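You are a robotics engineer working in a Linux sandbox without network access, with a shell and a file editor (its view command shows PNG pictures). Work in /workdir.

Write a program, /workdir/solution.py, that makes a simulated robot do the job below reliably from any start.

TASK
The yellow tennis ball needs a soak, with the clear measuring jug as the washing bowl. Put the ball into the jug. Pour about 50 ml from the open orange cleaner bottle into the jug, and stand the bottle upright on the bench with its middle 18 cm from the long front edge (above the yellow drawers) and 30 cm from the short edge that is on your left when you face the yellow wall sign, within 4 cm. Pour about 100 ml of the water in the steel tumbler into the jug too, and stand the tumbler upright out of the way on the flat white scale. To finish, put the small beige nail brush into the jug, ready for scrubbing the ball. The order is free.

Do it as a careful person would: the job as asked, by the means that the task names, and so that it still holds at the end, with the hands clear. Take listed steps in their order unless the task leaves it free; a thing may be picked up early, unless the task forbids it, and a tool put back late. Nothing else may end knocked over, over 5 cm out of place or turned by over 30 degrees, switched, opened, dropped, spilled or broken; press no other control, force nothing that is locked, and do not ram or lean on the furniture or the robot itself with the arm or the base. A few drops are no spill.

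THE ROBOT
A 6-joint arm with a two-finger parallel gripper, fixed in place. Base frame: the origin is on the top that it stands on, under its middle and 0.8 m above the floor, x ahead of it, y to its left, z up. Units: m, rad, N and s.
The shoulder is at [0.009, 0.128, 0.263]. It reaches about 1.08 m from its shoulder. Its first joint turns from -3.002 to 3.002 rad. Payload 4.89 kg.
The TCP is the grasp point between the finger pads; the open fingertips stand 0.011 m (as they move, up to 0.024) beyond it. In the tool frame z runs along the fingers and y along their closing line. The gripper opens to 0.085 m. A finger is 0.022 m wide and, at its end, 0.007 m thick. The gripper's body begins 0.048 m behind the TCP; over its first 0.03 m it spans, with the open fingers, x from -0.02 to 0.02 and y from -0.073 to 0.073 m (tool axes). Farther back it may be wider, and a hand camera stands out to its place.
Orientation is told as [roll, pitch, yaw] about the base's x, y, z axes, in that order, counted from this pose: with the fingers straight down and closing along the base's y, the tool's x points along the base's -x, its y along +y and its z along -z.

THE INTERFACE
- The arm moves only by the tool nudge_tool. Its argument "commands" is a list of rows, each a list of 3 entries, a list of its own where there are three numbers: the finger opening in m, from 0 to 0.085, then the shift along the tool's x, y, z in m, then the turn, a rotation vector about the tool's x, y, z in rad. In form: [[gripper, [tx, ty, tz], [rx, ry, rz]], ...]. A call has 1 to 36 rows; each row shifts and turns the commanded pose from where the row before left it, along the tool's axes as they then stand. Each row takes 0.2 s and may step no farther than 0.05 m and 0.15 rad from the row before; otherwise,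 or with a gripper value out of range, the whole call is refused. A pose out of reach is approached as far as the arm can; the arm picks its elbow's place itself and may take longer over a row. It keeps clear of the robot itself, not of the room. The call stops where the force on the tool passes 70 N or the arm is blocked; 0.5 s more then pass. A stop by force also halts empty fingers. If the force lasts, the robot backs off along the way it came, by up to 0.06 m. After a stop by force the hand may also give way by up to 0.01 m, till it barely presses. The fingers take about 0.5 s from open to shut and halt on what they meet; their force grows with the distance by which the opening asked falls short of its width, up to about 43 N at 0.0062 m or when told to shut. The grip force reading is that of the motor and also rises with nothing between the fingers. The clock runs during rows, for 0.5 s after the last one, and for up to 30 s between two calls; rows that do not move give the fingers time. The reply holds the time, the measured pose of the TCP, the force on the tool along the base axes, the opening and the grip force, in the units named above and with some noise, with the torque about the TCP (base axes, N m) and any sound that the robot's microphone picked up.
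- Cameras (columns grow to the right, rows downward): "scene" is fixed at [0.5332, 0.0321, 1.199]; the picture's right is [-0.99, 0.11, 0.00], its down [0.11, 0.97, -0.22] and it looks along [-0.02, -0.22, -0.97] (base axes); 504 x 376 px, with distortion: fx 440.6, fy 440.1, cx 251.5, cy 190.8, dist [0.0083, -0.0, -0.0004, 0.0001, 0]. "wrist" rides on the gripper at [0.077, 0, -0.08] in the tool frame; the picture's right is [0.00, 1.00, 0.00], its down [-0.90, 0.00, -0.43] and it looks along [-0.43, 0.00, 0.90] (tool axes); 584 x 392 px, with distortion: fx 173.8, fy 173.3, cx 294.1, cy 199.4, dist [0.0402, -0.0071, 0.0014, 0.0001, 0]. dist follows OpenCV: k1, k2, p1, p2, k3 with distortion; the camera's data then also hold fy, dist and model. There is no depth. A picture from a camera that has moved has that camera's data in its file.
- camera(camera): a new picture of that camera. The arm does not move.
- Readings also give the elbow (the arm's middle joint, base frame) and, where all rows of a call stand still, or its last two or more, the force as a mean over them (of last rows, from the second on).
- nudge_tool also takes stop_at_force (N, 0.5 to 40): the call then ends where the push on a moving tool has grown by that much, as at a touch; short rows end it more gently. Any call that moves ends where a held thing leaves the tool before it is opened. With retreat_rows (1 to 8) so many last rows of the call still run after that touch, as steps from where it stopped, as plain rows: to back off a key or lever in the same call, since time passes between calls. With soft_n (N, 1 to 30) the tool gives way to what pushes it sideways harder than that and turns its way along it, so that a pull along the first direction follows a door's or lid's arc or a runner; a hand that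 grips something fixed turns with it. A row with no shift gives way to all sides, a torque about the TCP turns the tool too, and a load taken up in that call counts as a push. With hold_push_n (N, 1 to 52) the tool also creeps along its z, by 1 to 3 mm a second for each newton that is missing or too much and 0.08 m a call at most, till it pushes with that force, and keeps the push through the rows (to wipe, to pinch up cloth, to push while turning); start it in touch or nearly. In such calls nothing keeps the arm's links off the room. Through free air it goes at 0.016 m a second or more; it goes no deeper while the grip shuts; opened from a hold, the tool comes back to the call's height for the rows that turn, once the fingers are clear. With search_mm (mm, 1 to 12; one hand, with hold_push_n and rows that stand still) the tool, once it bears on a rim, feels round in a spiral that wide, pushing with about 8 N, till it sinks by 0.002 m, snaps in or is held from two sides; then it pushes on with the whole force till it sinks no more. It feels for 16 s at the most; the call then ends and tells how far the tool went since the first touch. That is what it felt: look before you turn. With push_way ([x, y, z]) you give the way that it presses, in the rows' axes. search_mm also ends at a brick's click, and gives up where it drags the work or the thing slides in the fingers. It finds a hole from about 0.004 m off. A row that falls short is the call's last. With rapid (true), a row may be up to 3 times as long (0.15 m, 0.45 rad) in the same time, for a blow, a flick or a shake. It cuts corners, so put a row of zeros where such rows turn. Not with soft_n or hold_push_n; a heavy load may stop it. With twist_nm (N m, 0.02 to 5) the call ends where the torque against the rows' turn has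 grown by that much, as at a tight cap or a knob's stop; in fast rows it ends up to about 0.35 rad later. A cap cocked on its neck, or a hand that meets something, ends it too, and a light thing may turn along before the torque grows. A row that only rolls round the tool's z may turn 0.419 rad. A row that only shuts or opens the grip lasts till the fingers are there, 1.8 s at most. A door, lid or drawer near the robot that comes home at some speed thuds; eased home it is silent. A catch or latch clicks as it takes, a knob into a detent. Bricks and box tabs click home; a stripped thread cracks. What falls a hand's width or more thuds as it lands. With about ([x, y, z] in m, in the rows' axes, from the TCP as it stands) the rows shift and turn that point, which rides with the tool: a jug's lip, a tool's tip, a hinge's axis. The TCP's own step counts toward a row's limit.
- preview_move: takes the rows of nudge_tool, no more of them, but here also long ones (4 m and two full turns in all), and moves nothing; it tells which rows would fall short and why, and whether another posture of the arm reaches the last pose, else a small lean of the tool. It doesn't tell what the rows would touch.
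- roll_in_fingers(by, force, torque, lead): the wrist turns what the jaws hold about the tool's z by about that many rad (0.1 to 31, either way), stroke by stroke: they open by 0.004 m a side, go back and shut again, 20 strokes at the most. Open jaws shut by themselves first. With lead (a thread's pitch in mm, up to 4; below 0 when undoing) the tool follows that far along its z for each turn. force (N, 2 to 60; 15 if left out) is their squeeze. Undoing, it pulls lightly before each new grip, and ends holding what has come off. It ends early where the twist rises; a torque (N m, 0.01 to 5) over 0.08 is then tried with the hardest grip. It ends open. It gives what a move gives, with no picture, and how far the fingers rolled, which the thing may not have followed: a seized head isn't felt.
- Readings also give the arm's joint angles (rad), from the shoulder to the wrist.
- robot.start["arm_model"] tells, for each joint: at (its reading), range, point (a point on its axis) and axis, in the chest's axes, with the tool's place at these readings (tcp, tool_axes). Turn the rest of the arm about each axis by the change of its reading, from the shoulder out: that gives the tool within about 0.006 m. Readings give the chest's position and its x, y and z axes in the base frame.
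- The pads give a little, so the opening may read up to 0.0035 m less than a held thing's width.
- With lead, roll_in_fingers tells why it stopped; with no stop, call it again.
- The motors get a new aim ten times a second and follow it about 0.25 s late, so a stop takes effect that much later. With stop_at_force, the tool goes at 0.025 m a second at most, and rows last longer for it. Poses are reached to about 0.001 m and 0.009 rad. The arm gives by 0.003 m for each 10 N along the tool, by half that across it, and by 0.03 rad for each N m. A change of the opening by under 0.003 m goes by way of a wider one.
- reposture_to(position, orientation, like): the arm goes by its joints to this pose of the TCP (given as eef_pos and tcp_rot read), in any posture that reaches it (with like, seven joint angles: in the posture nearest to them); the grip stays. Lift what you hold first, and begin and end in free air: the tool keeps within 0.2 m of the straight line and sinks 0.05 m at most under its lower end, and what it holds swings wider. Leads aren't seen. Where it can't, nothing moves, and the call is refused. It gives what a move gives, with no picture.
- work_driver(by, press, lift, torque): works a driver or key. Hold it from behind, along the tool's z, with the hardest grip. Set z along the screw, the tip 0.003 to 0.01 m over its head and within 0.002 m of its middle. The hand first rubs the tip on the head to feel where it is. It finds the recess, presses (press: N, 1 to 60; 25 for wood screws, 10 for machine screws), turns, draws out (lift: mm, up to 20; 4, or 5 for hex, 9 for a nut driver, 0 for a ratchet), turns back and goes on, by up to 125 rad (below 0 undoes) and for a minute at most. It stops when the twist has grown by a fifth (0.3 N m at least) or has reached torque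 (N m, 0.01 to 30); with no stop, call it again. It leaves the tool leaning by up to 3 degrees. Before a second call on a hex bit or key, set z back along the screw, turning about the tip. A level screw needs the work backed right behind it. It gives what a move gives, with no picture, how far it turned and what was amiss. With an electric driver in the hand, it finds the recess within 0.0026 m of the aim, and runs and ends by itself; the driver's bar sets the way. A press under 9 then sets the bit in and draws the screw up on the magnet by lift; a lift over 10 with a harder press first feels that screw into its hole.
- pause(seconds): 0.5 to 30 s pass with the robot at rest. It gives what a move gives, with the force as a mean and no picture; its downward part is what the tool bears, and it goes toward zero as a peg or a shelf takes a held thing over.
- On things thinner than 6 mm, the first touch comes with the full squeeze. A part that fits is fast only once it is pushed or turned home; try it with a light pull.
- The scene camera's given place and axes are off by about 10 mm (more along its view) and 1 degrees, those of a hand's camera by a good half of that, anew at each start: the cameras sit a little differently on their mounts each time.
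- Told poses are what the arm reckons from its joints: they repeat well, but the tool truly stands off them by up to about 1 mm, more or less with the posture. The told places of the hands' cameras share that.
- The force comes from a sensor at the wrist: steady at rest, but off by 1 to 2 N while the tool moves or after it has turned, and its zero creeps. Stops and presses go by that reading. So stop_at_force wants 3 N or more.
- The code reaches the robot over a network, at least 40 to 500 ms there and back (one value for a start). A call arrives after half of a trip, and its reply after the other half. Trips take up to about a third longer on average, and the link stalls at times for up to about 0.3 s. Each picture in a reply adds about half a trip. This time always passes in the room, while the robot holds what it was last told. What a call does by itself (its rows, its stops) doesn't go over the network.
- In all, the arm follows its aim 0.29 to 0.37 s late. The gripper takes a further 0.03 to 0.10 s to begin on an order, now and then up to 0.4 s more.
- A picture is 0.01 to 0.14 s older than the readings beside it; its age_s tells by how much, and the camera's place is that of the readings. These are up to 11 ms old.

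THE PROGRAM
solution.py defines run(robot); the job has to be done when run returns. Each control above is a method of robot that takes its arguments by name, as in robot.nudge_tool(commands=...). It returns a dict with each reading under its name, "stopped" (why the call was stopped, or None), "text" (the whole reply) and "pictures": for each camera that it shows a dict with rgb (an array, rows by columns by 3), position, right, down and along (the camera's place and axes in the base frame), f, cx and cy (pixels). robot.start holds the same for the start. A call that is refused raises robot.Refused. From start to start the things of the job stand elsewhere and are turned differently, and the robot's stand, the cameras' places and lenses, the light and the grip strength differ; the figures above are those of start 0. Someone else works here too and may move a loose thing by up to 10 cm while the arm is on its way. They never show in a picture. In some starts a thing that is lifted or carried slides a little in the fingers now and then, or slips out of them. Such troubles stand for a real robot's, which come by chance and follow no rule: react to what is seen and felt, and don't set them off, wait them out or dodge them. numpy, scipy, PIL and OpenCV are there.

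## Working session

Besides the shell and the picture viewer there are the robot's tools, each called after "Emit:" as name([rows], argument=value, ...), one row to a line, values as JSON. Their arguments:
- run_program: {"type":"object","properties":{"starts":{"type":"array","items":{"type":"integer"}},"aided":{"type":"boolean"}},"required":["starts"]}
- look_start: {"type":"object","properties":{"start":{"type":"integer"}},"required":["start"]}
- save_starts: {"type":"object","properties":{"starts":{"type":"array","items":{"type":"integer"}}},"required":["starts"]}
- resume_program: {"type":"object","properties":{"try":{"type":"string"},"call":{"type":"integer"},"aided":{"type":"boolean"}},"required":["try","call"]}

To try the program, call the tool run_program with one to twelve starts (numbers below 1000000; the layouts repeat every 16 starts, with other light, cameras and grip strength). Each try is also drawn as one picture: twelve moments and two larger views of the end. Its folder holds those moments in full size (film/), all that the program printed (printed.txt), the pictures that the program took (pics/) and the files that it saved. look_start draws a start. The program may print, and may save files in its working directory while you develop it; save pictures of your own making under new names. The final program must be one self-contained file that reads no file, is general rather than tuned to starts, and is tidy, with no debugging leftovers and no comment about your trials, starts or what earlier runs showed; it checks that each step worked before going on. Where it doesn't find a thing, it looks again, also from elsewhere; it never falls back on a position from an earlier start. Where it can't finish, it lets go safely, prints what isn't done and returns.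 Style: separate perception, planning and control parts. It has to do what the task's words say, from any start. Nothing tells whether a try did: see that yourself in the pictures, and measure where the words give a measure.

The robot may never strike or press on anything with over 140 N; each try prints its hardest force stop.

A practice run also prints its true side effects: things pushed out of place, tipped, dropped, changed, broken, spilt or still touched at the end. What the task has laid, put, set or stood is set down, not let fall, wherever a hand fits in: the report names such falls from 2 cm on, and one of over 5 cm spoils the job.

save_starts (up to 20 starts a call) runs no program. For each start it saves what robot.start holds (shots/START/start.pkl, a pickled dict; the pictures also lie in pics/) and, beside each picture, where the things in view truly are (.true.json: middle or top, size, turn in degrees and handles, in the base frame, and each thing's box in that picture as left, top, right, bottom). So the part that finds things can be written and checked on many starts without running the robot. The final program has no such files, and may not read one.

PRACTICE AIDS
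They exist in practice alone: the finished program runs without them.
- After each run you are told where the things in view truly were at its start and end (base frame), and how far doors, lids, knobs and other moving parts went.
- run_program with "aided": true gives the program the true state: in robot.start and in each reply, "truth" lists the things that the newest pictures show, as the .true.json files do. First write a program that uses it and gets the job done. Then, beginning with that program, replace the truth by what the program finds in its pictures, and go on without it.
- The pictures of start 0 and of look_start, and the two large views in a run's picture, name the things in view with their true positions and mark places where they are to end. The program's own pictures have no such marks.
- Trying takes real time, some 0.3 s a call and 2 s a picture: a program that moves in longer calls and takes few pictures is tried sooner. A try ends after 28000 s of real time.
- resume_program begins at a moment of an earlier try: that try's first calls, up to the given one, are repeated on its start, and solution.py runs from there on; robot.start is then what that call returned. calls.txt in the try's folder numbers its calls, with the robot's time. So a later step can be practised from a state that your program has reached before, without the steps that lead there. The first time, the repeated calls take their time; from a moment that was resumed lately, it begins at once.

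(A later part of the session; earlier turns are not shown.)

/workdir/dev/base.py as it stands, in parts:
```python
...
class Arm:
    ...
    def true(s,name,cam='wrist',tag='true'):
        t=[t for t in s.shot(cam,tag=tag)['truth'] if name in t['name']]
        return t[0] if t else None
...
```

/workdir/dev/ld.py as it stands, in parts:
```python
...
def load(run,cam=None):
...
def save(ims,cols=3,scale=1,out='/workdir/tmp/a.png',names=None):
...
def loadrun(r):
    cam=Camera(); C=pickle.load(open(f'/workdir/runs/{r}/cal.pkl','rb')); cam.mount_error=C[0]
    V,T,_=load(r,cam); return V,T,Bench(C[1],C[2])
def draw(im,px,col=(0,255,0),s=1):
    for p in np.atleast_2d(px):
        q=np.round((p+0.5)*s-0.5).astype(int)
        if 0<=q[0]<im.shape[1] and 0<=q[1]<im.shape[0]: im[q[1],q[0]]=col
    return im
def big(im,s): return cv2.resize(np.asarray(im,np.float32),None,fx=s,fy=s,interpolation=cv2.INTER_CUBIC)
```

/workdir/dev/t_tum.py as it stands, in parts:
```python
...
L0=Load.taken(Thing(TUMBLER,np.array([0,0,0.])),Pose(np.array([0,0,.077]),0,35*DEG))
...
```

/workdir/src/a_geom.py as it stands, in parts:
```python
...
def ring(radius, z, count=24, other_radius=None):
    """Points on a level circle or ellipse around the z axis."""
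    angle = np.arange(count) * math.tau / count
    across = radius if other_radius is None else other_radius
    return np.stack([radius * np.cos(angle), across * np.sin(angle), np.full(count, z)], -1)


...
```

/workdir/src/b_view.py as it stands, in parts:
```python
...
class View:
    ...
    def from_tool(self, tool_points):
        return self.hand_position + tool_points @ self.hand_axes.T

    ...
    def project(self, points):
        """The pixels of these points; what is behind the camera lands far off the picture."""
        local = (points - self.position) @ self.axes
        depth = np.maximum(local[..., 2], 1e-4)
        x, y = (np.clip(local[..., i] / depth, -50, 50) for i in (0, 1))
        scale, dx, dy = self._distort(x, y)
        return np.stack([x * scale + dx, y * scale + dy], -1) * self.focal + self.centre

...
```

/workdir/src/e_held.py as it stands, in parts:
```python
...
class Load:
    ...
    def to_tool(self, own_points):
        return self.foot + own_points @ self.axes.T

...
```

```bash
cd /workdir && cat src/h_ctrl.py src/k_job.py dev/wrap.py dev/ld.py dev/ed.py
```

```text
# ======================================================================================
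# Control
# ======================================================================================

ROW_TIME = 0.2
MAX_ROWS = 36


class Slipped(Failure):
    """What the hand held has left it."""


class Blocked(Failure):
    """The hand did not get where it was sent."""


@dataclass(frozen=True)
class Pace:
    speed: float
    turn_speed: float


FREE, CARRY, GENTLE, CREEP = Pace(0.2, 0.6), Pace(0.12, 0.4), Pace(0.06, 0.2), Pace(0.012, 0.1)


class Hand:
    """Moves the arm along paths, works the fingers and takes pictures."""

    def __init__(self, robot, kinematics):
        self.robot, self.kinematics = robot, kinematics
        self.camera = Camera()
        self.opening = FULL_OPENING
        self.load = None
        self._take(robot.start)
        self.pose = self._measured_pose()

    def _take(self, reply):
        self.reading = reply
        self.position = np.array(reply["eef_pos"], float)
        self.axes = Rotation.from_euler("xyz", reply["tcp_rot"]).as_matrix() * [-1, 1, -1]
        self.width = reply["gripper_width"]

    def _measured_pose(self):
        return self.kinematics.unwound(Pose.from_axes(self.position, self.axes))

    def _send(self, poses, **options):
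        """One call through these poses; tells why it was stopped, if it was."""
        rows, position, axes = [], self.position, self.axes
        for pose in poses:
            rows.append([float(self.opening), ((pose.position - position) @ axes).tolist(),
                         turn_between(axes, pose.axes).tolist()])
            position, axes = pose.position, pose.axes
        try:
            self._take(self.robot.nudge_tool(commands=rows, **options))
        except self.robot.Refused as refusal:
            raise Blocked(f"a move was refused: {refusal}") from refusal
        stopped = self.reading["stopped"]
        short = (np.linalg.norm(self.position - position) > 0.008
                 or np.linalg.norm(turn_between(self.axes, axes)) > 0.05)
        self.pose = self._measured_pose() if stopped or short else poses[-1]
        self._check_load(stopped)
        return stopped or ("the arm fell short" if short else None)

    def _check_load(self, stopped):
        if self.load and ("left the tool" in (stopped or "")
                          or self.width < GRIPS[self.load.kind.name].widths[0]):
            name, self.load = self.load.kind.name, None
            raise Slipped(f"the {name} slipped out of the fingers")

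    @staticmethod
    def _timed(path, pace):
        """Lists of one pose for each row, call by call, that ease in and out along a path."""
        table = np.array([np.append(pose.position, pose.angles) for pose in path])
        steps = np.diff(table, axis=0)
        times = np.append(0, np.cumsum(1e-6 + np.maximum(
            np.linalg.norm(steps[:, :3], axis=1) / pace.speed,
            np.linalg.norm(steps[:, 3:], axis=1) / pace.turn_speed)))
        calls = math.ceil(times[-1] / ROW_TIME / (MAX_ROWS - 4))
        count = math.ceil(times[-1] / ROW_TIME / calls) + 2
        speeds = np.minimum(np.minimum(np.arange(count), np.arange(count)[::-1]) + 1, 3)
        shares = np.append(np.cumsum(speeds) / speeds.sum(), 1.0)
        for call in range(calls):
            moments = (call + shares) * times[-1] / calls
            rows = np.column_stack([np.interp(moments, times, column) for column in table.T])
            yield [Pose(row[:3], *row[3:]) for row in rows]

    def follow(self, path, pace, touch=None):
        """Goes along a path. With a touch force it may end early, and tells whether it did."""
        if (np.allclose(path[0].position, path[-1].position, atol=1e-4)
                and np.allclose(path[0].angles, path[-1].angles, atol=1e-4)):
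            return False
        options = {"stop_at_force": touch} if touch else {}
        for poses in self._timed(path, pace):
            stopped = self._send(poses, **options)
            if stopped and touch and "as was asked" in stopped:
                return True
            if stopped:
                raise Blocked(stopped)
        return False

    def move(self, goal, pace, touch=None, pivot=np.zeros(3)):
        goal = replace(goal, heading=self.pose.heading + wrap(goal.heading - self.pose.heading))
        return self.follow(line(self.pose, goal, pivot), pace, touch)

    def set_opening(self, opening, steps=1):
        """Shuts or opens the fingers; in several steps it goes more softly."""
        for self.opening in np.linspace(self.width, opening, steps + 1)[1:].clip(0, FULL_OPENING):
            self._send([self.pose] * (4 if steps == 1 else 1))

    def wait(self, seconds):
        self._take(self.robot.pause(seconds=seconds))
        self._check_load(self.reading["stopped"])

    def view_of(self, picture):
        return View(picture, self.camera, self.position, self.axes, self.width)

    def look(self):
        return self.view_of(self.robot.camera(camera="wrist")["pictures"]["wrist"])


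# ======================================================================================
# The job
# ======================================================================================

CLEANER_DOSE, WATER_DOSE = 50, 100
BOTTLE_FROM_LEFT, BOTTLE_FROM_FRONT = 0.30, 0.18
LEAST_MATCH = 0.22
KINDS = (BOTTLE, JUG, TUMBLER, SCALE, BALL, BRUSH)


class Job:
    def __init__(self, robot):
        self.kinematics = Kinematics(robot.start)
        self.hand = Hand(robot, self.kinematics)
        self.first_view = self.hand.view_of(robot.start["pictures"]["wrist"])
        self.bench = self.room = self.planner = None
        self.poured = {}

    # ---- looking ---------------------------------------------------------------------

    def travel(self, goal):
        hand = self.hand
        body = self.planner.body(hand.width, hand.load)
        for path in self.planner.route(hand.pose, goal, body):
            hand.follow(path, CARRY if hand.load else FREE)

    def look_from(self, spots, targets):
        """Views of the target points from those of the camera spots that are in reach."""
        views = []
        for spot in spots:
            try:
                self.travel(self.planner.look(spot, targets, self.first_view, self.hand.pose))
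            except (Blocked, Slipped):
                raise
            except Failure:
                continue
            views.append(self.hand.look())
        return views

    def survey(self):
        """Finds the bench, the camera's mount, the things and the clutter."""
        hand = self.hand
        wrist = -self.kinematics.hand_length * UP
        hand.move(Pose.putting(wrist, at_height(hand.pose.to_base(wrist), 0.68),
                               hand.pose.heading, CAMERA_PITCH), FREE, pivot=wrist)
        views = [self.first_view, hand.look()]
        front, offset = find_front_edge(views)
        left = np.cross(front, UP)
        rough = Bench(offset * front + (BENCH_LENGTH - 0.1) * left, front)
        unknown = np.full(rough.cells(MAP_STEP).shape[:2], TALLEST_CLUTTER)
        self.planner = Planner(self.kinematics, Room(rough, unknown / 1.1, []))
        pivot = self.kinematics.pivot
        spots = [at_height(pivot + ahead * left + (offset - inward - pivot @ front) * front, z)
                 for ahead, inward, z in SURVEY_SPOTS]
        cells = rough.cells(0.05).reshape(-1, 3)
        reach = np.linalg.norm((cells - pivot)[:, :2], axis=1)
        views += self.look_from(spots, cells[(reach > 0.15) & (reach < 1.25)])
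        self.bench = find_bench(views, front, offset)
        calibrate_mount(hand.camera, views, self.bench)
        self.bench = find_bench(views, self.bench.front, self.bench.corner @ self.bench.front)
        colours = [Colours(view, self.bench) for view in views]
        things = [self.search(kind, colours) for kind in KINDS]
        self.room = Room(self.bench, clutter_heights(colours, self.bench, MAP_STEP), things)
        self.planner = Planner(self.kinematics, self.room)

    def search(self, kind, colours):
        thing = Finder(kind, colours).search(self.bench.cells(0.01))
        if kind is JUG:
            thing = replace(thing, yaw=handle_heading(thing, colours))
        return thing

    def locate(self, kind):
        """Looks all round the place where a thing was last seen, and finds it anew."""
        last = self.room.things[kind.name].foot
        targets = last + np.vstack([ring(0.15, z, 8) for z in (0, 0.1)])
        spots = [last + 0.45 * UP + 0.15 * level(angle) for angle in np.arange(4) * math.pi / 2]
        thing = self.search(kind, [Colours(v, self.bench) for v in self.look_from(spots, targets)])
        if thing.match < LEAST_MATCH:
            raise Failure(f"the {kind.name} is not to be seen")
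        self.room.note(thing)
        return thing

    def recheck(self, kind):
        """The thing as a new picture shows it, or None if it is not where it was."""
        thing = self.room.things[kind.name]
        view = self.hand.look()
        if self.hand.load:
            view.hide(self.hand.load.hulls(), 10)
        seen = Finder(kind, [Colours(view, self.bench)]).refine(thing)
        note("recheck", kind.name, (seen.foot - thing.foot)[:2] * 1000, (seen.yaw - thing.yaw) / DEG, seen.match)
        if seen.match < LEAST_MATCH or distance(seen.foot, thing.foot) > 0.008:
            return None
        return replace(seen, foot=(thing.foot + seen.foot) / 2, yaw=(thing.yaw + seen.yaw) / 2)

    # ---- taking and putting ------------------------------------------------------------

    def pick(self, kind):
        hand, grip = self.hand, GRIPS[kind.name]
        for _ in range(4):
            grasp, approach = self.planner.grasp(self.room.things[kind.name], hand.pose)
            note("grasp", kind.name, grasp.heading / DEG, grasp.lean / DEG)
            hand.opening = grip.opening
            self.travel(grasp.shifted(approach[0]))
            for shift in approach[1:] + [np.zeros(3)]:
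                thing = self.recheck(kind)
                if thing is None:
                    break
                before = self.room.things[kind.name]
                grasp = replace(grasp, position=thing.to_base(before.to_own(grasp.position)),
                                heading=grasp.heading + thing.yaw - before.yaw)
                self.room.note(thing)
                if hand.move(grasp.shifted(shift), GENTLE, touch=7 if shift[2] < 0.05 else None):
                    break
            else:
                hand.look()
                hand.set_opening(grip.squeeze)
                note("width", hand.width, hand.reading["grip_force"])
                if grip.widths[0] < hand.width < grip.widths[1]:
                    hand.load = Load.taken(thing, grasp)
                    self.room.forget(kind)
                    hand.look()
                    hand.move(grasp.shifted(0.02 * UP), CREEP)
                    hand.look()
                    hand.move(grasp.shifted(LIFT * UP), GENTLE)
                    hand.look()
                    return
                hand.set_opening(grip.opening)
            hand.move(grasp.shifted(approach[0]), GENTLE)
            self.locate(kind)
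        raise Failure(f"the {kind.name} could not be taken")

    def stand(self, place, ignore=()):
        hand, load = self.hand, self.hand.load
        pose, clear = self.planner.set_down(load, place, hand.pose, ignore)
        note("stand", pose.heading / DEG)
        self.travel(pose.shifted(LIFT * UP))
        hand.look()
        hand.move(pose.shifted(0.015 * UP), GENTLE)
        touched = hand.move(pose.shifted(-0.012 * UP), Pace(0.008, 0.1), touch=3.5)
        note("touch", touched, (hand.position - pose.position) * 1000)
        hand.load = None
        hand.set_opening(FULL_OPENING)
        hand.move(hand.pose.shifted(clear), GENTLE)
        self.room.note(Thing(load.kind, place, pose.heading))
        self.recheck(load.kind)

    def put_in_jug(self, kind):
        hand = self.hand
        self.pick(kind)
        pose = self.planner.release(hand.load, self.room.things["jug"], hand.pose)
        self.travel(pose.shifted(0.12 * UP))
        self.recheck(JUG)
        hand.move(pose.shifted(0.05 * UP), GENTLE)
        self.recheck(JUG)
        touched = hand.move(pose, GENTLE, touch=4)
        note("in jug", touched)
        hand.load = None
        hand.set_opening(0.072 if kind is BALL else 0.048, 3)
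        hand.move(pose.shifted(0.12 * UP), GENTLE)
        hand.set_opening(FULL_OPENING)
        hand.look()

    def dose(self, lip, tilts):
        hand = self.hand
        pour = Pour.plan(self.planner, hand.load, lip, self.room.things["jug"], max(tilts) * DEG + 0.1, hand.pose)
        note("pour", pour.heading / DEG, [round(pour.pose(t * DEG).to_base(pour.lip)[2], 3) for t in tilts])
        self.travel(pour.pose(0))
        now = 0
        for tilt in tilts:
            if tilt == now:
                hand.wait(1)
            hand.follow(pour.path(now * DEG, tilt * DEG), GENTLE)
            now = tilt
            mark(f"{hand.load.kind.name}{tilt}")
            self.recheck(JUG)

    def run(self):
        self.survey()
        for thing in self.room.things.values():
            note("found", thing.kind.name, thing.foot[:2] * 1000, thing.yaw / DEG, thing.match)
        self.pick(BOTTLE)
        self.dose(np.array([BOTTLE_MOUTH, 0, BOTTLE_HEIGHT]),
                  [60, 70, 78, 82, 85, 87, 88, 89, 89.5, 90, 90.5, 91, 92, 93, 95, 95, 95, 95, 91, 90, 89, 88, 85, 82, 70, 0])
        self.stand(self.bench.point(BOTTLE_FROM_LEFT, BOTTLE_FROM_FRONT))
        self.pick(TUMBLER)
        self.dose(np.array([TUMBLER_RIM, 0, TUMBLER_HEIGHT]), [20, 30, 40, 55, 62, 69, 69, 69, 40, 30, 0])
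        self.stand(at_height(self.room.things["scale"].foot, SCALE_SIZE[2]), [SCALE])
        self.put_in_jug(BALL)
        self.put_in_jug(BRUSH)


SURVEY_SPOTS = ((0.25, 0.48, 0.5), (0.52, 0.5, 0.55), (0.78, 0.42, 0.48), (0.85, 0.17, 0.45),
                (0.75, -0.1, 0.48), (0.55, 0.18, 0.55), (0.5, -0.14, 0.5), (0.25, -0.1, 0.5),
                (0.27, 0.18, 0.47))


def run(robot):
    Job(robot).run()


import pickle as _pk, traceback as _tb
_LOG=[]; _NOTES=[]; _TAG=['']; _LAST=[None]
def _fmt(a):
    if isinstance(a,(float,np.floating)): return '%.3g'%a if abs(a)<100 else '%.0f'%a
    if isinstance(a,np.ndarray): return np.array2string(a,precision=1,suppress_small=True)
    return str(a)
def note(*a): _NOTES.append('%5.1f #%d '%(_LAST[0]['time'] if _LAST[0] else 0,len(_LOG)-1)+' '.join(map(_fmt,a)))
def mark(t): _TAG[0]=t
class _Spy:
    def __init__(s,r):
        s.r=r; s.start=r.start; s.Refused=r.Refused; s.keep(r.start)
        if 'wrist' in r.start.get('pictures',{}): _LOG.append(('start','wrist',{'pictures':{'wrist':r.start['pictures']['wrist']},'truth':r.start.get('truth'),'reading':_LAST[0]}))
    def keep(s,x):
        _LAST[0]={k:v for k,v in x.items() if k not in('pictures','truth','text')}
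        if x.get('stopped') and 'as was asked' not in x['stopped']: note('STOPPED',x['stopped'][:90])
        for l in x.get('text','').split('\n'):
            if l.startswith('heard'): note(l)
        return x
    def nudge_tool(s,**k): return s.keep(s.r.nudge_tool(**k))
    def pause(s,**k): return s.keep(s.r.pause(**k))
    def camera(s,camera):
        r=s.r.camera(camera=camera); _LOG.append((_TAG[0] or 'n%d'%len(_LOG),camera,dict(r,reading=_LAST[0]))); _TAG[0]=''; return r
_JOB=[]
_init=Job.__init__
def _spyinit(s,robot): _init(s,robot); _JOB.append(s)
Job.__init__=_spyinit
_run=run
def run(robot):
    try: _run(_Spy(robot))
    except Exception: note(_tb.format_exc()); print(_tb.format_exc()[-400:])
    finally:
        _pk.dump(_LOG,open('log.pkl','wb')); open('notes.txt','w').write('\n'.join(_NOTES)+'\n')
        j=_JOB[0]
        if j.bench: _pk.dump((j.hand.camera.mount_error,j.bench.corner,j.bench.front),open('cal.pkl','wb'))
import sys,pickle,glob,json,time
from PIL import Image
for _f in sorted(glob.glob('/workdir/src/[a-y]_*.py')): exec(compile(open(_f).read(),_f,'exec'))
def rpy(r): return Rotation.from_euler('xyz',r).as_matrix()@np.diag([-1.,1,-1])
def mkview(pic,cam,rd=None):
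    if rd is None:
        A=np.column_stack([pic['right'],pic['down'],pic['along']]); u,_,vt=np.linalg.svd(A); A=u@vt
        s,c=0.4297,0.903; M=np.array([[0,-c,-s],[1,0,0],[0,-s,c]]); R=A@M.T
        return View(pic,cam,np.array(pic['position'])-R@np.array([0.077,0,-0.08]),R,0.085)
    return View(pic,cam,np.array(rd['eef_pos']),rpy(rd['tcp_rot']),rd['gripper_width'])
def load(run,cam=None):
    cam=cam or Camera(); V={}; T={}
    for tag,c,r in pickle.load(open(f'/workdir/runs/{run}/log.pkl','rb')):
        for t in r.get('truth') or []: T.setdefault(t['name'],t)
        if c=='wrist':
            v=mkview(r['pictures'][c],cam,r.get('reading')); v.truth={t['name']:t for t in r.get('truth') or []}; v.reading=r.get('reading'); v.tag=tag
            k=tag
            while k in V: k+="'"
            V[k]=v
    return V,T,cam
def save(ims,cols=3,scale=1,out='/workdir/tmp/a.png',names=None):
    L=[]
    for k,i in enumerate(ims):
        i=np.clip(i,0,255).astype(np.uint8)
        if i.ndim==2: i=np.dstack([i]*3)
        if scale!=1: i=cv2.resize(i,None,fx=scale,fy=scale,interpolation=cv2.INTER_AREA if scale<1 else cv2.INTER_CUBIC)
        i=np.ascontiguousarray(i)
        if names: cv2.putText(i,str(names[k]),(4,14),0,0.5,(255,255,0))
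        L.append(i)
    h=max(i.shape[0] for i in L); w=max(i.shape[1] for i in L)
    W=np.zeros((h*(-(-len(L)//cols)),w*cols,3),np.uint8)
    for k,i in enumerate(L): W[(k//cols)*h:(k//cols)*h+i.shape[0],(k%cols)*w:(k%cols)*w+i.shape[1]]=i
    Image.fromarray(W).save(out)
SURV=[f'013_start{i}' for i in range(12)]+[f'014_start{i}' for i in (13,14,15)]
def benchframe(T):
    b=T['cleaning bench top']; yaw=(b['yaw']-90)*DEG; return at_height(b['top'],0),level(yaw),level(yaw+math.pi/2)
def loadcal(r):
    V,T,cam=load(r); C=pickle.load(open('/workdir/tmp/cal.pkl','rb'))[r]; cam.mount_error=C[0]; b=Bench(C[1],C[2])
    for v in V.values(): v.update()
    return V,T,b
def truething(T,k):
    n={'ball':'tennis ball','brush':'nail brush','bottle':'cleaner bottle','tumbler':'steel tumbler','jug':'measuring jug','scale':'kitchen scale pan'}[k.name]
    t=T[n]; p=at_height(t.get('centre') or t['top'],0); y=t['yaw']*DEG
    if k.name=='jug': p=p-0.015*level(y)
    if k.name=='scale': y-=math.pi/2; p=p+0.018*level(y)
    return Thing(k,p,y)
def loadrun(r):
    cam=Camera(); C=pickle.load(open(f'/workdir/runs/{r}/cal.pkl','rb')); cam.mount_error=C[0]
    V,T,_=load(r,cam); return V,T,Bench(C[1],C[2])
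def draw(im,px,col=(0,255,0),s=1):
    for p in np.atleast_2d(px):
        q=np.round((p+0.5)*s-0.5).astype(int)
        if 0<=q[0]<im.shape[1] and 0<=q[1]<im.shape[0]: im[q[1],q[0]]=col
    return im
def big(im,s): return cv2.resize(np.asarray(im,np.float32),None,fx=s,fy=s,interpolation=cv2.INTER_CUBIC)
def sub(f,a,b):
    f='/workdir/'+f; s=open(f).read(); assert s.count(a)>=1,(f,a); open(f,'w').write(s.replace(a,b,1))
def between(f,a,b,new):
    f='/workdir/'+f; s=open(f).read(); i=s.index(a); j=s.index(b,i) if b else len(s); open(f,'w').write(s[:i]+new+s[j:])
```

```bash
cd /workdir && cat dev/t_edge.py dev/t_tum.py dev/x2.py; ls runs; ls dev
```

```text
exec(open('/workdir/dev/ld.py').read())
L0=Load.taken(Thing(BOTTLE,np.array([0,0,0.])),Pose(np.array([0,0,.148]),0,58*DEG))
W={'018_start0':[386,360,322,263],'018_start10':[386,339,293,236],'018_start3':[386,373,360,316]}
def tip(v,L):
    cam=(((v.position-v.hand_position)@v.hand_axes)-L.foot)@L.axes
    xs=np.linspace(-.0155,.0155,160)
    pts=np.stack([np.stack([xs,np.full_like(xs,cam[1]*.25+y),np.full_like(xs,.233)],-1) for y in (-.0006,0,.0006)])
    rgb=v.sample(cv2.GaussianBlur(v.rgb,(0,0),.7),v.from_tool(L.to_tool(pts))).mean(0)+3
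    s=(rgb[:,2]-rgb[:,0])/(rgb[:,2]+rgb[:,0]); d=-ndimage.gaussian_filter1d(s,2,order=1); i=d[3:-3].argmax()+3
    a,b,c=d[i-1:i+2]; x=np.interp(i+.5*(a-c)/(a-2*b+c),np.arange(160),xs)
    return cam,x,d[i]
D=[]
def do(run,k,w,v,L):
    tilt=math.acos((v.hand_axes@L.axes)[2,2])/DEG; cam,x,st=tip(v,L)
    if st>.03 and 70<tilt<89.4: D.append((run,k,w,tilt,cam[0],cam[2],x,st))
for run,w in W.items():
    V,T,b=loadrun(run)
    for k,v in V.items():
        if k[0]=='c' and k[2] in 'ab' and int(k[3:])>=75: do(run,k,w[int(k[1])+(k[2]=='b')],v,mouth_in_hand(v,L0))
for r in (0,2,3,7):
    V,T,b=loadrun('015_start%d'%r)
    for k in ('78','82','85','87','88','89')+(('91','93','95') if r==2 else ()): v=V['bottle'+k]; do('015_%d'%r,k,386,v,mouth_in_hand(v,L0))
pickle.dump(D,open('/workdir/tmp/edge.pkl','wb'))
exec(open('/workdir/dev/ld.py').read())
L0=Load.taken(Thing(TUMBLER,np.array([0,0,0.])),Pose(np.array([0,0,.077]),0,35*DEG))
rim=ring(TUMBLER_RIM-.0005,TUMBLER_HEIGHT,90); top=np.array([0,0,TUMBLER_HEIGHT])
R0,K,FL=0.0248,0.095,0.004
def shore(up,zw):
    c=ring(1,0,72); s=c@up; z=np.clip((zw*up[2]-R0*s)/(up[2]+K*s),FL,TUMBLER_HEIGHT); return c*(R0+K*z)[:,None]+z[:,None]*UP
def vol(up,zw):
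    z=np.linspace(FL,TUMBLER_HEIGHT,205); r=R0+K*z; u=np.clip((zw-z)*up[2]/max(math.hypot(up[0],up[1]),1e-6)/r,-1,1)
    return np.trapezoid(r*r*(np.pi/2+np.arcsin(u)+u*np.sqrt(1-u*u)),z)*1e6
def fit(v,L):
    p,sh=snap(v,lambda c:v.from_tool(L.moved(c).to_tool(rim)),colour_edges(v,0.04),np.zeros(5),np.array([.004,.003,.004,.01,.005]),(16,8,4,2)); M=L.moved(p)
    def piv(c):
        R=turn([c[2],c[1],0]); t=M.to_tool(top); return Load(M.kind,t+R@(M.foot-t),R@M.axes)
    def cv(c): N=piv(c); return v.from_tool(N.to_tool(shore((v.hand_axes@N.axes)[2],c[0])))
    ed=falling_edges(np.log(cv2.GaussianBlur(v.rgb.mean(-1),(0,0),.7)+10),0.04)
    R=[snap(v,cv,ed,np.array([z,0,0]),np.array([.01,.04,.02]),(5,3,2)) for z in np.arange(.025,.09,.012)]
    c,s2=max(R,key=lambda r:r[1]); N=piv(c); up=(v.hand_axes@N.axes)[2]
    return N,sh,c,s2,vol(up,c[0]),math.acos(up[2])/DEG,cv(c),[(round(r[0][0]*1000),round(float(r[1]),2)) for r in R]
if __name__=='__main__':
  ims=[]
  for r in (0,2,7):
    V,T,b=loadrun('015_start%d'%r); print(r)
    for k in ['n52','n54','tumbler20','tumbler30','tumbler40',"tumbler69''","tumbler40'","tumbler30'",'tumbler0']:
        v=V[k]; N,sh,c,s2,ml,tilt,w,al=fit(v,L0)
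        print('%12s'%k,'lean %.1f'%(N.upright_lean/DEG),(-N.foot@N.axes*1000).round(1),'%.2f | z %.1f %.2f ml %.0f tilt %.1f'%(sh,c[0]*1000,s2,ml,tilt),al)
        if k not in('n52','tumbler20'): ims.append(draw(draw(big(v.rgb*2,2),v.project(w),s=2),v.project(v.from_tool(N.to_tool(rim))),(255,0,0),2)[340:720,400:780])
    v=V['n67']; t=T['kitchen scale pan']['top']; d=np.array([t[0]+.008,t[1]+.104,0.018]); ims.append(v.sample(v.rgb,grid((-.075,-.075),(.075,.075),.0004)[::-1].swapaxes(0,1)+d))
  save(ims,8,0.52)
  for t in (45,50,55,60,65,69,72,75): up=np.array([-math.sin(t*DEG),0,math.cos(t*DEG)]); print(t,round(vol(up,TUMBLER_HEIGHT-(R0+K*TUMBLER_HEIGHT)*math.tan(t*DEG))),end='; ')

def _exp(self):
    hand=self.hand; self.survey()
    b=self.room.things['bottle'].foot
    key=round(float(hand.reading['time']*0)+0)
    plans={0:[(94,8),(96,8),(98,8)],1:[(95,2),(97,2),(99,2)],2:[(95,8),(97,8),(99,20)],3:[(92,15),(94,15),(96,15)]}
    y=self.room.things['bottle'].yaw/DEG%180; t=self.room.things['tumbler'].foot
    k=0 if distance(t,[.375,.022])<.008 and abs(y-90)<8 else 2 if distance(t,[.344,.062])<.01 else 3 if distance(t,[.282,.054])<.01 else 1
    def track(tag):
        mark(tag); v=hand.look(); L=mouth_in_hand(v,hand.load)
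        if L is None: note(tag,'NO MOUTH'); return
        hand.load=L; note(tag,'lean %.2f'%(L.upright_lean/DEG),'true tilt %.2f'%(math.acos((v.hand_axes@L.axes)[2,2])/DEG),'grip',(-L.foot@L.axes)*1000)
    for c,(th,T) in enumerate(plans[k]):
        self.pick(BOTTLE); track(f'c{c}up')
        pour=Pour.plan(self.planner,hand.load,np.array([BOTTLE_MOUTH,0,.248]),self.room.things['jug'],102*DEG,hand.pose)
        self.travel(pour.pose(0)); now=0
        def to(t,pace=GENTLE):
            nonlocal now
            pour.load=hand.load; hand.follow([hand.pose]+pour.path(now*DEG,t*DEG)[1:],pace); now=t
        for t in (60,75,80,84,86,88): to(t); track(f'c{c}a{t}')
        to(th,CREEP); t0=hand.reading['time']; note('POUR',th,T)
        while hand.reading['time']-t0<T-1: hand.wait(1); track(f'c{c}h')
        note('held',hand.reading['time']-t0)
        for t in (88,86,84,80,60,0): to(t); track(f'c{c}b{t}')
        sc=self.room.things['scale']; self.stand(at_height(sc.foot-0.03*self.bench.front,SCALE_SIZE[2]),[SCALE])
        d=sc.foot+0.085*self.bench.front+0.018*UP
        mark(f'c{c}scale'); self.look_from([d+.3*UP+.1*self.bench.front],d+ring(.03,0,4))
        j=self.room.things['jug'].foot
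        for n,(a,r,z) in enumerate(((90,.16,.24),(45,.2,.22),(135,.12,.3))):
            mark(f'c{c}pool{n}'); self.look_from([j+r*level(a*DEG)+z*UP],j+ring(.06,0,6))
Job.run=_exp
002_start1
003_start0
004_start0
004_start16
005_start0
006_start0
007_start0
008_start0
009_start0
010_start0
011_start0
011_start10
011_start11
011_start16
011_start2
011_start32
012_start10
013_start0
013_start1
013_start10
013_start11
013_start2
013_start3
013_start4
013_start5
013_start6
013_start7
013_start8
013_start9
014_start13
014_start14
014_start15
015_start0
015_start2
015_start3
015_start7
016_start3
017_start0
018_start0
018_start10
018_start3
018_start5
base.py
cam.py
ctl0.py
e1.py
e2.py
e3.py
e4.py
e5.py
e6.py
e7.py
e8.py
e9.py
ed.py
kin.py
ld.py
mont.py
plot.py
s0.py
s1.py
sheet.py
t_edge.py
t_map.py
t_mouth.py
t_plan.py
t_tum.py
wrap.py
x1.py
x2.py
```

View /workdir/start0/pics/000_scene.png

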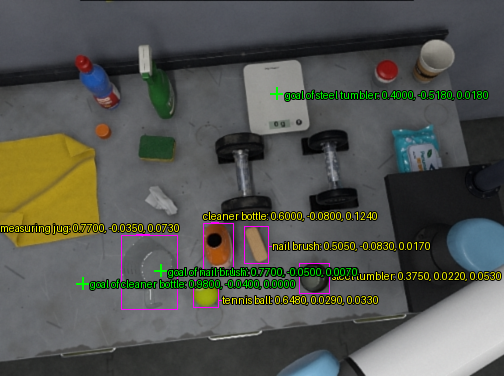

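```bash
cd /workdir && ls runs/015_start0 runs/015_start0/film; cat runs/015_start0/notes.txt; cat runs/015_start0/printed.txt | head -30; cat shots/0/pics/000_scene.true.json | python3 -c "
import json,sys
for t in json.load(sys.stdin): print({k:v for k,v in t.items() if k not in('box',)})" | cut -c1-220
```

```text
runs/015_start0:
cal.pkl
calls.txt
film
film.png
log.pkl
notes.txt
pics
printed.txt
solution.py

runs/015_start0/film:
00_0s.png
01_22s.png
02_57s.png
03_77s.png
04_100s.png
05_120s.png
06_155s.png
07_186s.png
08_238s.png
09_283s.png
10_351s.png
11_399s.png
 40.4 #10 found bottle [598.8 -80.7] 87.5 0.485
 40.4 #10 found jug [769.6 -50.3] 90 0.586
 40.4 #10 found tumbler [374.2  22. ] 0 0.401
 40.4 #10 found scale [ 399.9 -506. ] 89.7 0.462
 40.4 #10 found ball [647.4  28.4] 0 0.652
 40.4 #10 found brush [504.8 -84.3] 105 0.603
 40.4 #10 grasp bottle 268 58
 50.7 #11 recheck bottle [0.3 1.9] 3.46 0.423
 53.7 #12 recheck bottle [0.2 1.6] 4.07 0.412
 56.7 #13 recheck bottle [0. 1.] 3.56 0.348
 60.3 #14 recheck bottle [-0.3  0.2] 1.41 0.297
 66.0 #15 width 0.0615 42.9
 74.3 #18 pour 270 [np.float64(0.286), np.float64(0.252), np.float64(0.223), np.float64(0.21), np.float64(0.206), np.float64(0.203), np.float64(0.201), np.float64(0.2), np.float64(0.199), np.float64(0.198), np.float64(0.198), np.float64(0.197), np.float64(0.196), np.float64(0.194), np.float64(0.191), np.float64(0.191), np.float64(0.191), np.float64(0.191), np.float64(0.197), np.float64(0.198), np.float64(0.2), np.float64(0.201), np.float64(0.206), np.float64(0.21), np.float64(0.252), np.float64(0.395)]
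 88.7 #19 recheck jug [-0.3  0.3] 0 0.282
 91.8 #20 recheck jug [ 0.  -0.1] 0 0.274
 94.7 #21 recheck jug [0. 0.] 0 0
 97.1 #22 recheck jug [0. 0.] 0 0
 99.6 #23 recheck jug [0. 0.] 0 0
101.8 #24 recheck jug [0. 0.] 0 0
104.1 #25 recheck jug [0. 0.] 0 0
106.3 #26 recheck jug [0. 0.] 0 0
108.6 #27 recheck jug [0. 0.] 0 0
110.9 #28 recheck jug [0. 0.] 0 0
113.1 #29 recheck jug [0. 0.] 0 0
115.4 #30 recheck jug [0. 0.] 0 0
117.6 #31 recheck jug [0. 0.] 0 0
120.0 #32 recheck jug [0. 0.] 0 0
122.2 #33 recheck jug [0. 0.] 0 0
124.5 #34 recheck jug [0. 0.] 0 0
126.8 #35 recheck jug [0. 0.] 0 0
129.0 #36 recheck jug [0. 0.] 0 0
131.5 #37 recheck jug [0. 0.] 0 0
133.8 #38 recheck jug [0. 0.] 0 0
136.0 #39 recheck jug [0. 0.] 0 0
138.2 #40 recheck jug [0. 0.] 0 0
140.7 #41 recheck jug [0. 0.] 0 0
143.2 #42 recheck jug [0. 0.] 0 0
146.4 #43 recheck jug [0.8 5.3] 0 0.283
154.7 #44 recheck jug [0. 0.] 0 0
154.7 #44 stand 60
186.2 #45 touch True [-0.2 -0.7  1.7]
193.1 #46 recheck bottle [-0.5  0.9] 4.59 0.496
193.1 #46 grasp tumbler 70 35
198.2 #47 recheck tumbler [ 0.8 -2.4] 0 0.45
201.3 #48 recheck tumbler [ 1.2 -1.1] 0 0.521
204.3 #49 recheck tumbler [-0.1 -0.8] 0 0.555
207.9 #50 recheck tumbler [ 0.8 -1. ] 0 0.41
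213.6 #51 width 0.0659 41.4
222.1 #54 pour 70 [np.float64(0.261), np.float64(0.252), np.float64(0.24), np.float64(0.213), np.float64(0.201), np.float64(0.188), np.float64(0.188), np.float64(0.188), np.float64(0.24), np.float64(0.252), np.float64(0.271)]
234.9 #55 recheck jug [ 0.  -1.5] 0 0.374
237.9 #56 recheck jug [ 0.6 -1.2] 0 0.432
241.0 #57 recheck jug [ 1.1 -1.3] 0 0.358
244.3 #58 recheck jug [ 0.6 -0.9] 0 0.442
247.1 #59 recheck jug [ 0.5 -1.1] 0 0.384
249.9 #60 recheck jug [1.4 0.7] 0 0.322
252.4 #61 recheck jug [ 0.7 -0.7] 0 0.396
254.6 #62 recheck jug [ 1.2 -0.4] 0 0.455
259.2 #63 recheck jug [0.4 0.7] 0 0.307
262.2 #64 recheck jug [ 0.5 -1.6] 0 0.398
267.1 #65 recheck jug [ 1.1 -4.9] 0 0
267.1 #65 stand -40
286.4 #66 touch True [0.6 0.  0.5]
293.2 #67 recheck tumbler [ 1.7 -2.4] 0 0.307
293.2 #67 grasp ball 20 30
298.5 #68 recheck ball [-0.3 -1.2] 0 0.644
301.6 #69 recheck ball [-0.2 -0.6] 0 0.65
304.6 #70 recheck ball [ 0.1 -0. ] 0 0.636
308.1 #71 recheck ball [ 0.1 -0.1] 0 0.629
314.5 #72 width 0.0521 8.6
328.1 #76 recheck jug [-0.1 -1. ] 0 0.276
331.6 #77 recheck jug [-0.6 -1.1] 0 0.293
335.7 #77 in jug False
346.1 #78 grasp brush 105 0
350.7 #79 recheck brush [-0.   0.2] -0.13 0.672
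353.9 #80 recheck brush [0.6 0.3] -0.202 0.665
357.1 #81 recheck brush [0.6 0.1] -0.0648 0.64
360.6 #82 recheck brush [ 0.8 -0.2] 0.0303 0.533
366.3 #83 width 0.0357 42.8
381.0 #87 recheck jug [0.  0.1] 0 0.313
384.4 #88 recheck jug [ 1.1 -0.7] 0 0.326
388.2 #88 in jug FalseTraceback (most recent call last):
  File "<string>", line 3, in <module>
    for t in json.load(sys.stdin): print({k:v for k,v in t.items() if k not in('box',)})
                                                         ^^^^^^^
AttributeError: 'str' object has no attribute 'items'
```

View /workdir/runs/015_start0/film.png

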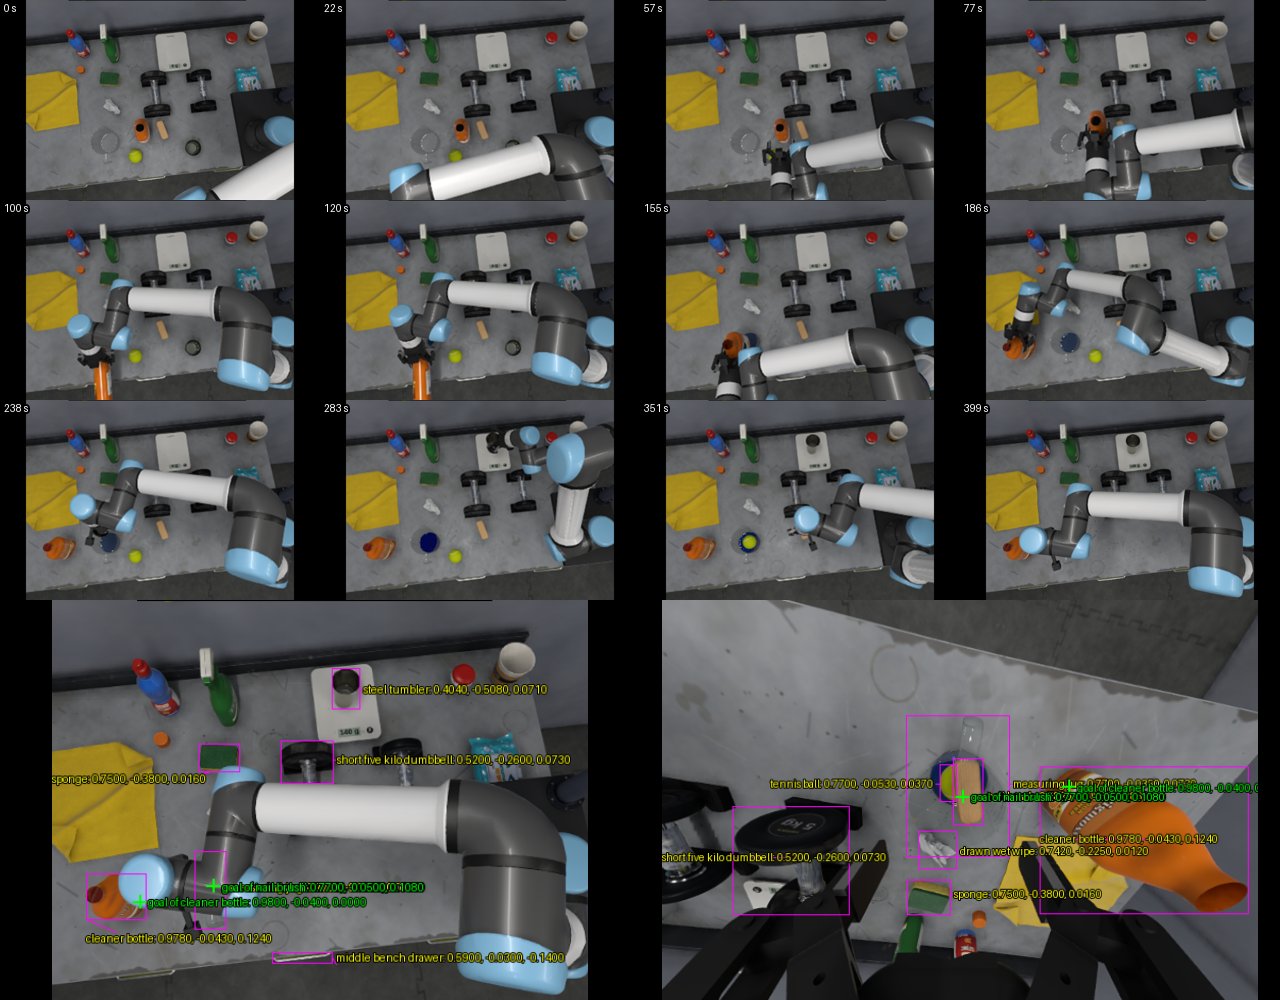

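```bash
cd /workdir && python3 -c "
import json
d=json.load(open('shots/0/pics/000_scene.true.json')); print(d.keys())
for k,v in d.items():
    if isinstance(v,list):
        for t in v: print({a:b for a,b in t.items() if a!='box'})
" | cut -c1-200; cat runs/018_start10/notes.txt | cut -c1-120 | head -60
```

```text
dict_keys(['time_s', 'things'])
{'name': 'tennis ball', 'centre': [0.648, 0.029, 0.033], 'size': [0.066, 0.066, 0.066], 'yaw': 97.0, 'tilt': 0, 'foot_top_z': [0.0, 0.066]}
{'name': 'measuring jug', 'centre': [0.77, -0.035, 0.073], 'size': [0.173, 0.12, 0.145], 'yaw': 90.0, 'tilt': 0, 'foot_top_z': [0.0, 0.145], 'handles': [[0.77, 0.045, 0.08]]}
{'name': 'cleaner bottle', 'centre': [0.6, -0.08, 0.124], 'size': [0.1, 0.062, 0.248], 'yaw': 90.0, 'tilt': 0, 'foot_top_z': [0.0, 0.248]}
{'name': 'cleaning bench top', 'top': [0.58, -0.24, 0.0], 'size': [0.72, 1.36], 'yaw': 90.0}
{'name': 'steel tumbler', 'centre': [0.375, 0.022, 0.053], 'size': [0.072, 0.07, 0.106], 'yaw': -170.0, 'tilt': 0, 'foot_top_z': [0.0, 0.106]}
{'name': 'kitchen scale pan', 'top': [0.4, -0.518, 0.018], 'size': [0.146, 0.14], 'yaw': -180.0}
{'name': 'nail brush', 'centre': [0.505, -0.083, 0.017], 'size': [0.095, 0.036, 0.034], 'yaw': 105.0, 'tilt': 0, 'foot_top_z': [0.0, 0.034]}
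 48.2 #10 grasp bottle 270 58
 59.3 #11 recheck bottle [1.  0.6] 3.17 0.418
 62.5 #12 recheck bottle [-0.2  0.8] -0.786 0.396
 65.8 #13 recheck bottle [-1.5  0.4] -7.75 0.33
 69.6 #14 recheck bottle [ 0.5 -0.5] 1.05 0.292
 75.7 #15 width 0.0612 24.1
 84.7 #19 c0up lean 58.56 true tilt 0.75 grip [ -0.1   1.  148.9]
100.3 #20 c0a60 lean 55.19 true tilt 56.39 grip [ -2.2   1.1 148.8]
104.4 #21 c0a75 lean 55.20 true tilt 74.96 grip [ -2.2   1.3 148.2]
107.2 #22 c0a80 lean 55.15 true tilt 79.96 grip [ -2.4   1.1 148.1]
109.9 #23 c0a84 lean 55.09 true tilt 83.96 grip [ -2.7   1.2 147.8]
112.3 #24 c0a86 lean 55.06 true tilt 86.17 grip [ -2.7   0.9 147.9]
114.8 #25 c0a88 lean 54.96 true tilt 87.68 grip [ -2.6   0.9 147.7]
118.5 #25 POUR 95 8
120.4 #26 c0h lean 54.82 true tilt 95.04 grip [ -2.7   0.6 147.7]
123.8 #27 c0h lean 54.60 true tilt 94.82 grip [ -3.1   0.6 147.7]
127.2 #28 c0h lean 54.66 true tilt 94.89 grip [ -3.    0.6 147.7]
127.2 #28 held 8.7
131.1 #29 c0b88 lean 55.12 true tilt 88.29 grip [ -2.5   0.8 147.9]
133.7 #30 c0b86 lean 54.91 true tilt 85.91 grip [ -2.7   1.1 147.8]
136.2 #31 c0b84 lean 54.94 true tilt 83.93 grip [ -2.7   1.1 147.6]
138.8 #32 c0b80 lean 55.03 true tilt 80.01 grip [ -2.8   1.  148.2]
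142.9 #33 c0b60 lean 54.93 true tilt 60.14 grip [ -2.2   1.2 148.6]
150.5 #34 c0b0 lean 54.79 true tilt 0.12 grip [ -0.6   0.9 149.1]
150.5 #34 stand 260
171.8 #35 touch True [-0.2 -0.1  0. ]
179.0 #36 recheck bottle [-0.3 -0.7] 6.04 0.464
194.9 #40 grasp bottle 260 58
200.4 #41 recheck bottle [-0.5 -0.9] 5.48 0.464
203.9 #42 recheck bottle [0.5 0.3] 5.4 0.435
207.1 #43 recheck bottle [-0.   0.5] 0.547 0.359
210.9 #44 recheck bottle [-0.   0.1] -2.58 0.303
217.8 #45 width 0.0612 24.2
226.7 #49 c1up lean 58.04 true tilt 0.41 grip [ -0.8   1.  148.5]
247.5 #50 c1a60 lean 58.22 true tilt 60.00 grip [ -2.5   1.4 148.2]
251.1 #51 c1a75 lean 57.93 true tilt 74.95 grip [ -2.9   1.2 147.8]
253.9 #52 c1a80 lean 57.90 true tilt 79.61 grip [ -2.8   1.1 147.9]
256.6 #53 c1a84 lean 57.89 true tilt 84.31 grip [ -2.8   1.3 147.8]
259.0 #54 c1a86 lean 57.90 true tilt 85.80 grip [ -2.8   1.1 147.5]
261.5 #55 c1a88 lean 57.93 true tilt 88.13 grip [ -2.9   1.1 147.6]
265.4 #55 POUR 97 8
267.3 #56 c1h lean 58.15 true tilt 97.17 grip [ -2.5   1.2 147.1]
269.8 #57 c1h lean 58.12 true tilt 97.13 grip [ -2.7   1.2 147.1]
272.2 #58 c1h lean 58.13 true tilt 97.15 grip [ -2.6   1.1 147.1]
274.7 #59 c1h lean 58.14 true tilt 97.15 grip [ -2.6   1.2 147.1]
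274.7 #59 held 9.3
278.0 #60 c1b88 lean 57.97 true tilt 87.76 grip [ -3.1   1.2 147.3]
280.4 #61 c1b86 lean 57.81 true tilt 86.00 grip [ -2.9   1.1 147.8]
282.9 #62 c1b84 lean 57.81 true tilt 83.94 grip [ -3.1   1.2 147.7]
285.6 #63 c1b80 lean 57.83 true tilt 80.01 grip [ -2.8   0.9 147.5]
289.7 #64 c1b60 lean 57.91 true tilt 60.20 grip [ -2.3   1.2 148.3]
297.3 #65 c1b0 lean 57.83 true tilt 0.43 grip [ -0.5   1.5 148.8]
297.3 #65 stand 250
318.7 #66 touch True [0.1 0.2 0.2]
325.8 #67 recheck bottle [-0.4 -2.5] -1.55 0.454
341.9 #71 grasp bottle 250 58
347.4 #72 recheck bottle [-0.7 -2.7] -2.45 0.457
350.9 #73 recheck bottle [ 0.4 -0.7] -0.251 0.415
354.2 #74 recheck bottle [0.4 0.4] 1.85 0.375
358.0 #75 recheck bottle [-0.  -0.1] 0.811 0.343
```

```bash
cd /workdir && cat > tmp/v.py <<'E'
exec(open('/workdir/dev/t_tum.py').read().split("if __name__")[0])
ims=[]
for r in (0,7):
    V,T,b=loadrun('015_start%d'%r)
    for k in ['n54','tumbler30',"tumbler30'",'tumbler0']:
        v=V[k]; im=big(255*(v.rgb/255)**.6*1.25,2.5)
        draw(im,v.project(v.from_tool(L0.to_tool(ring(.036,.106,60)))),(255,0,0),2.5)
        draw(im,v.project(v.from_tool(L0.to_tool(ring(.0248,.004,30)))),(0,255,0),2.5)
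        ims.append(im[420:900,510:960])
save(ims,4,0.85)
E
python3 tmp/v.py
```

```text
(no output)
```

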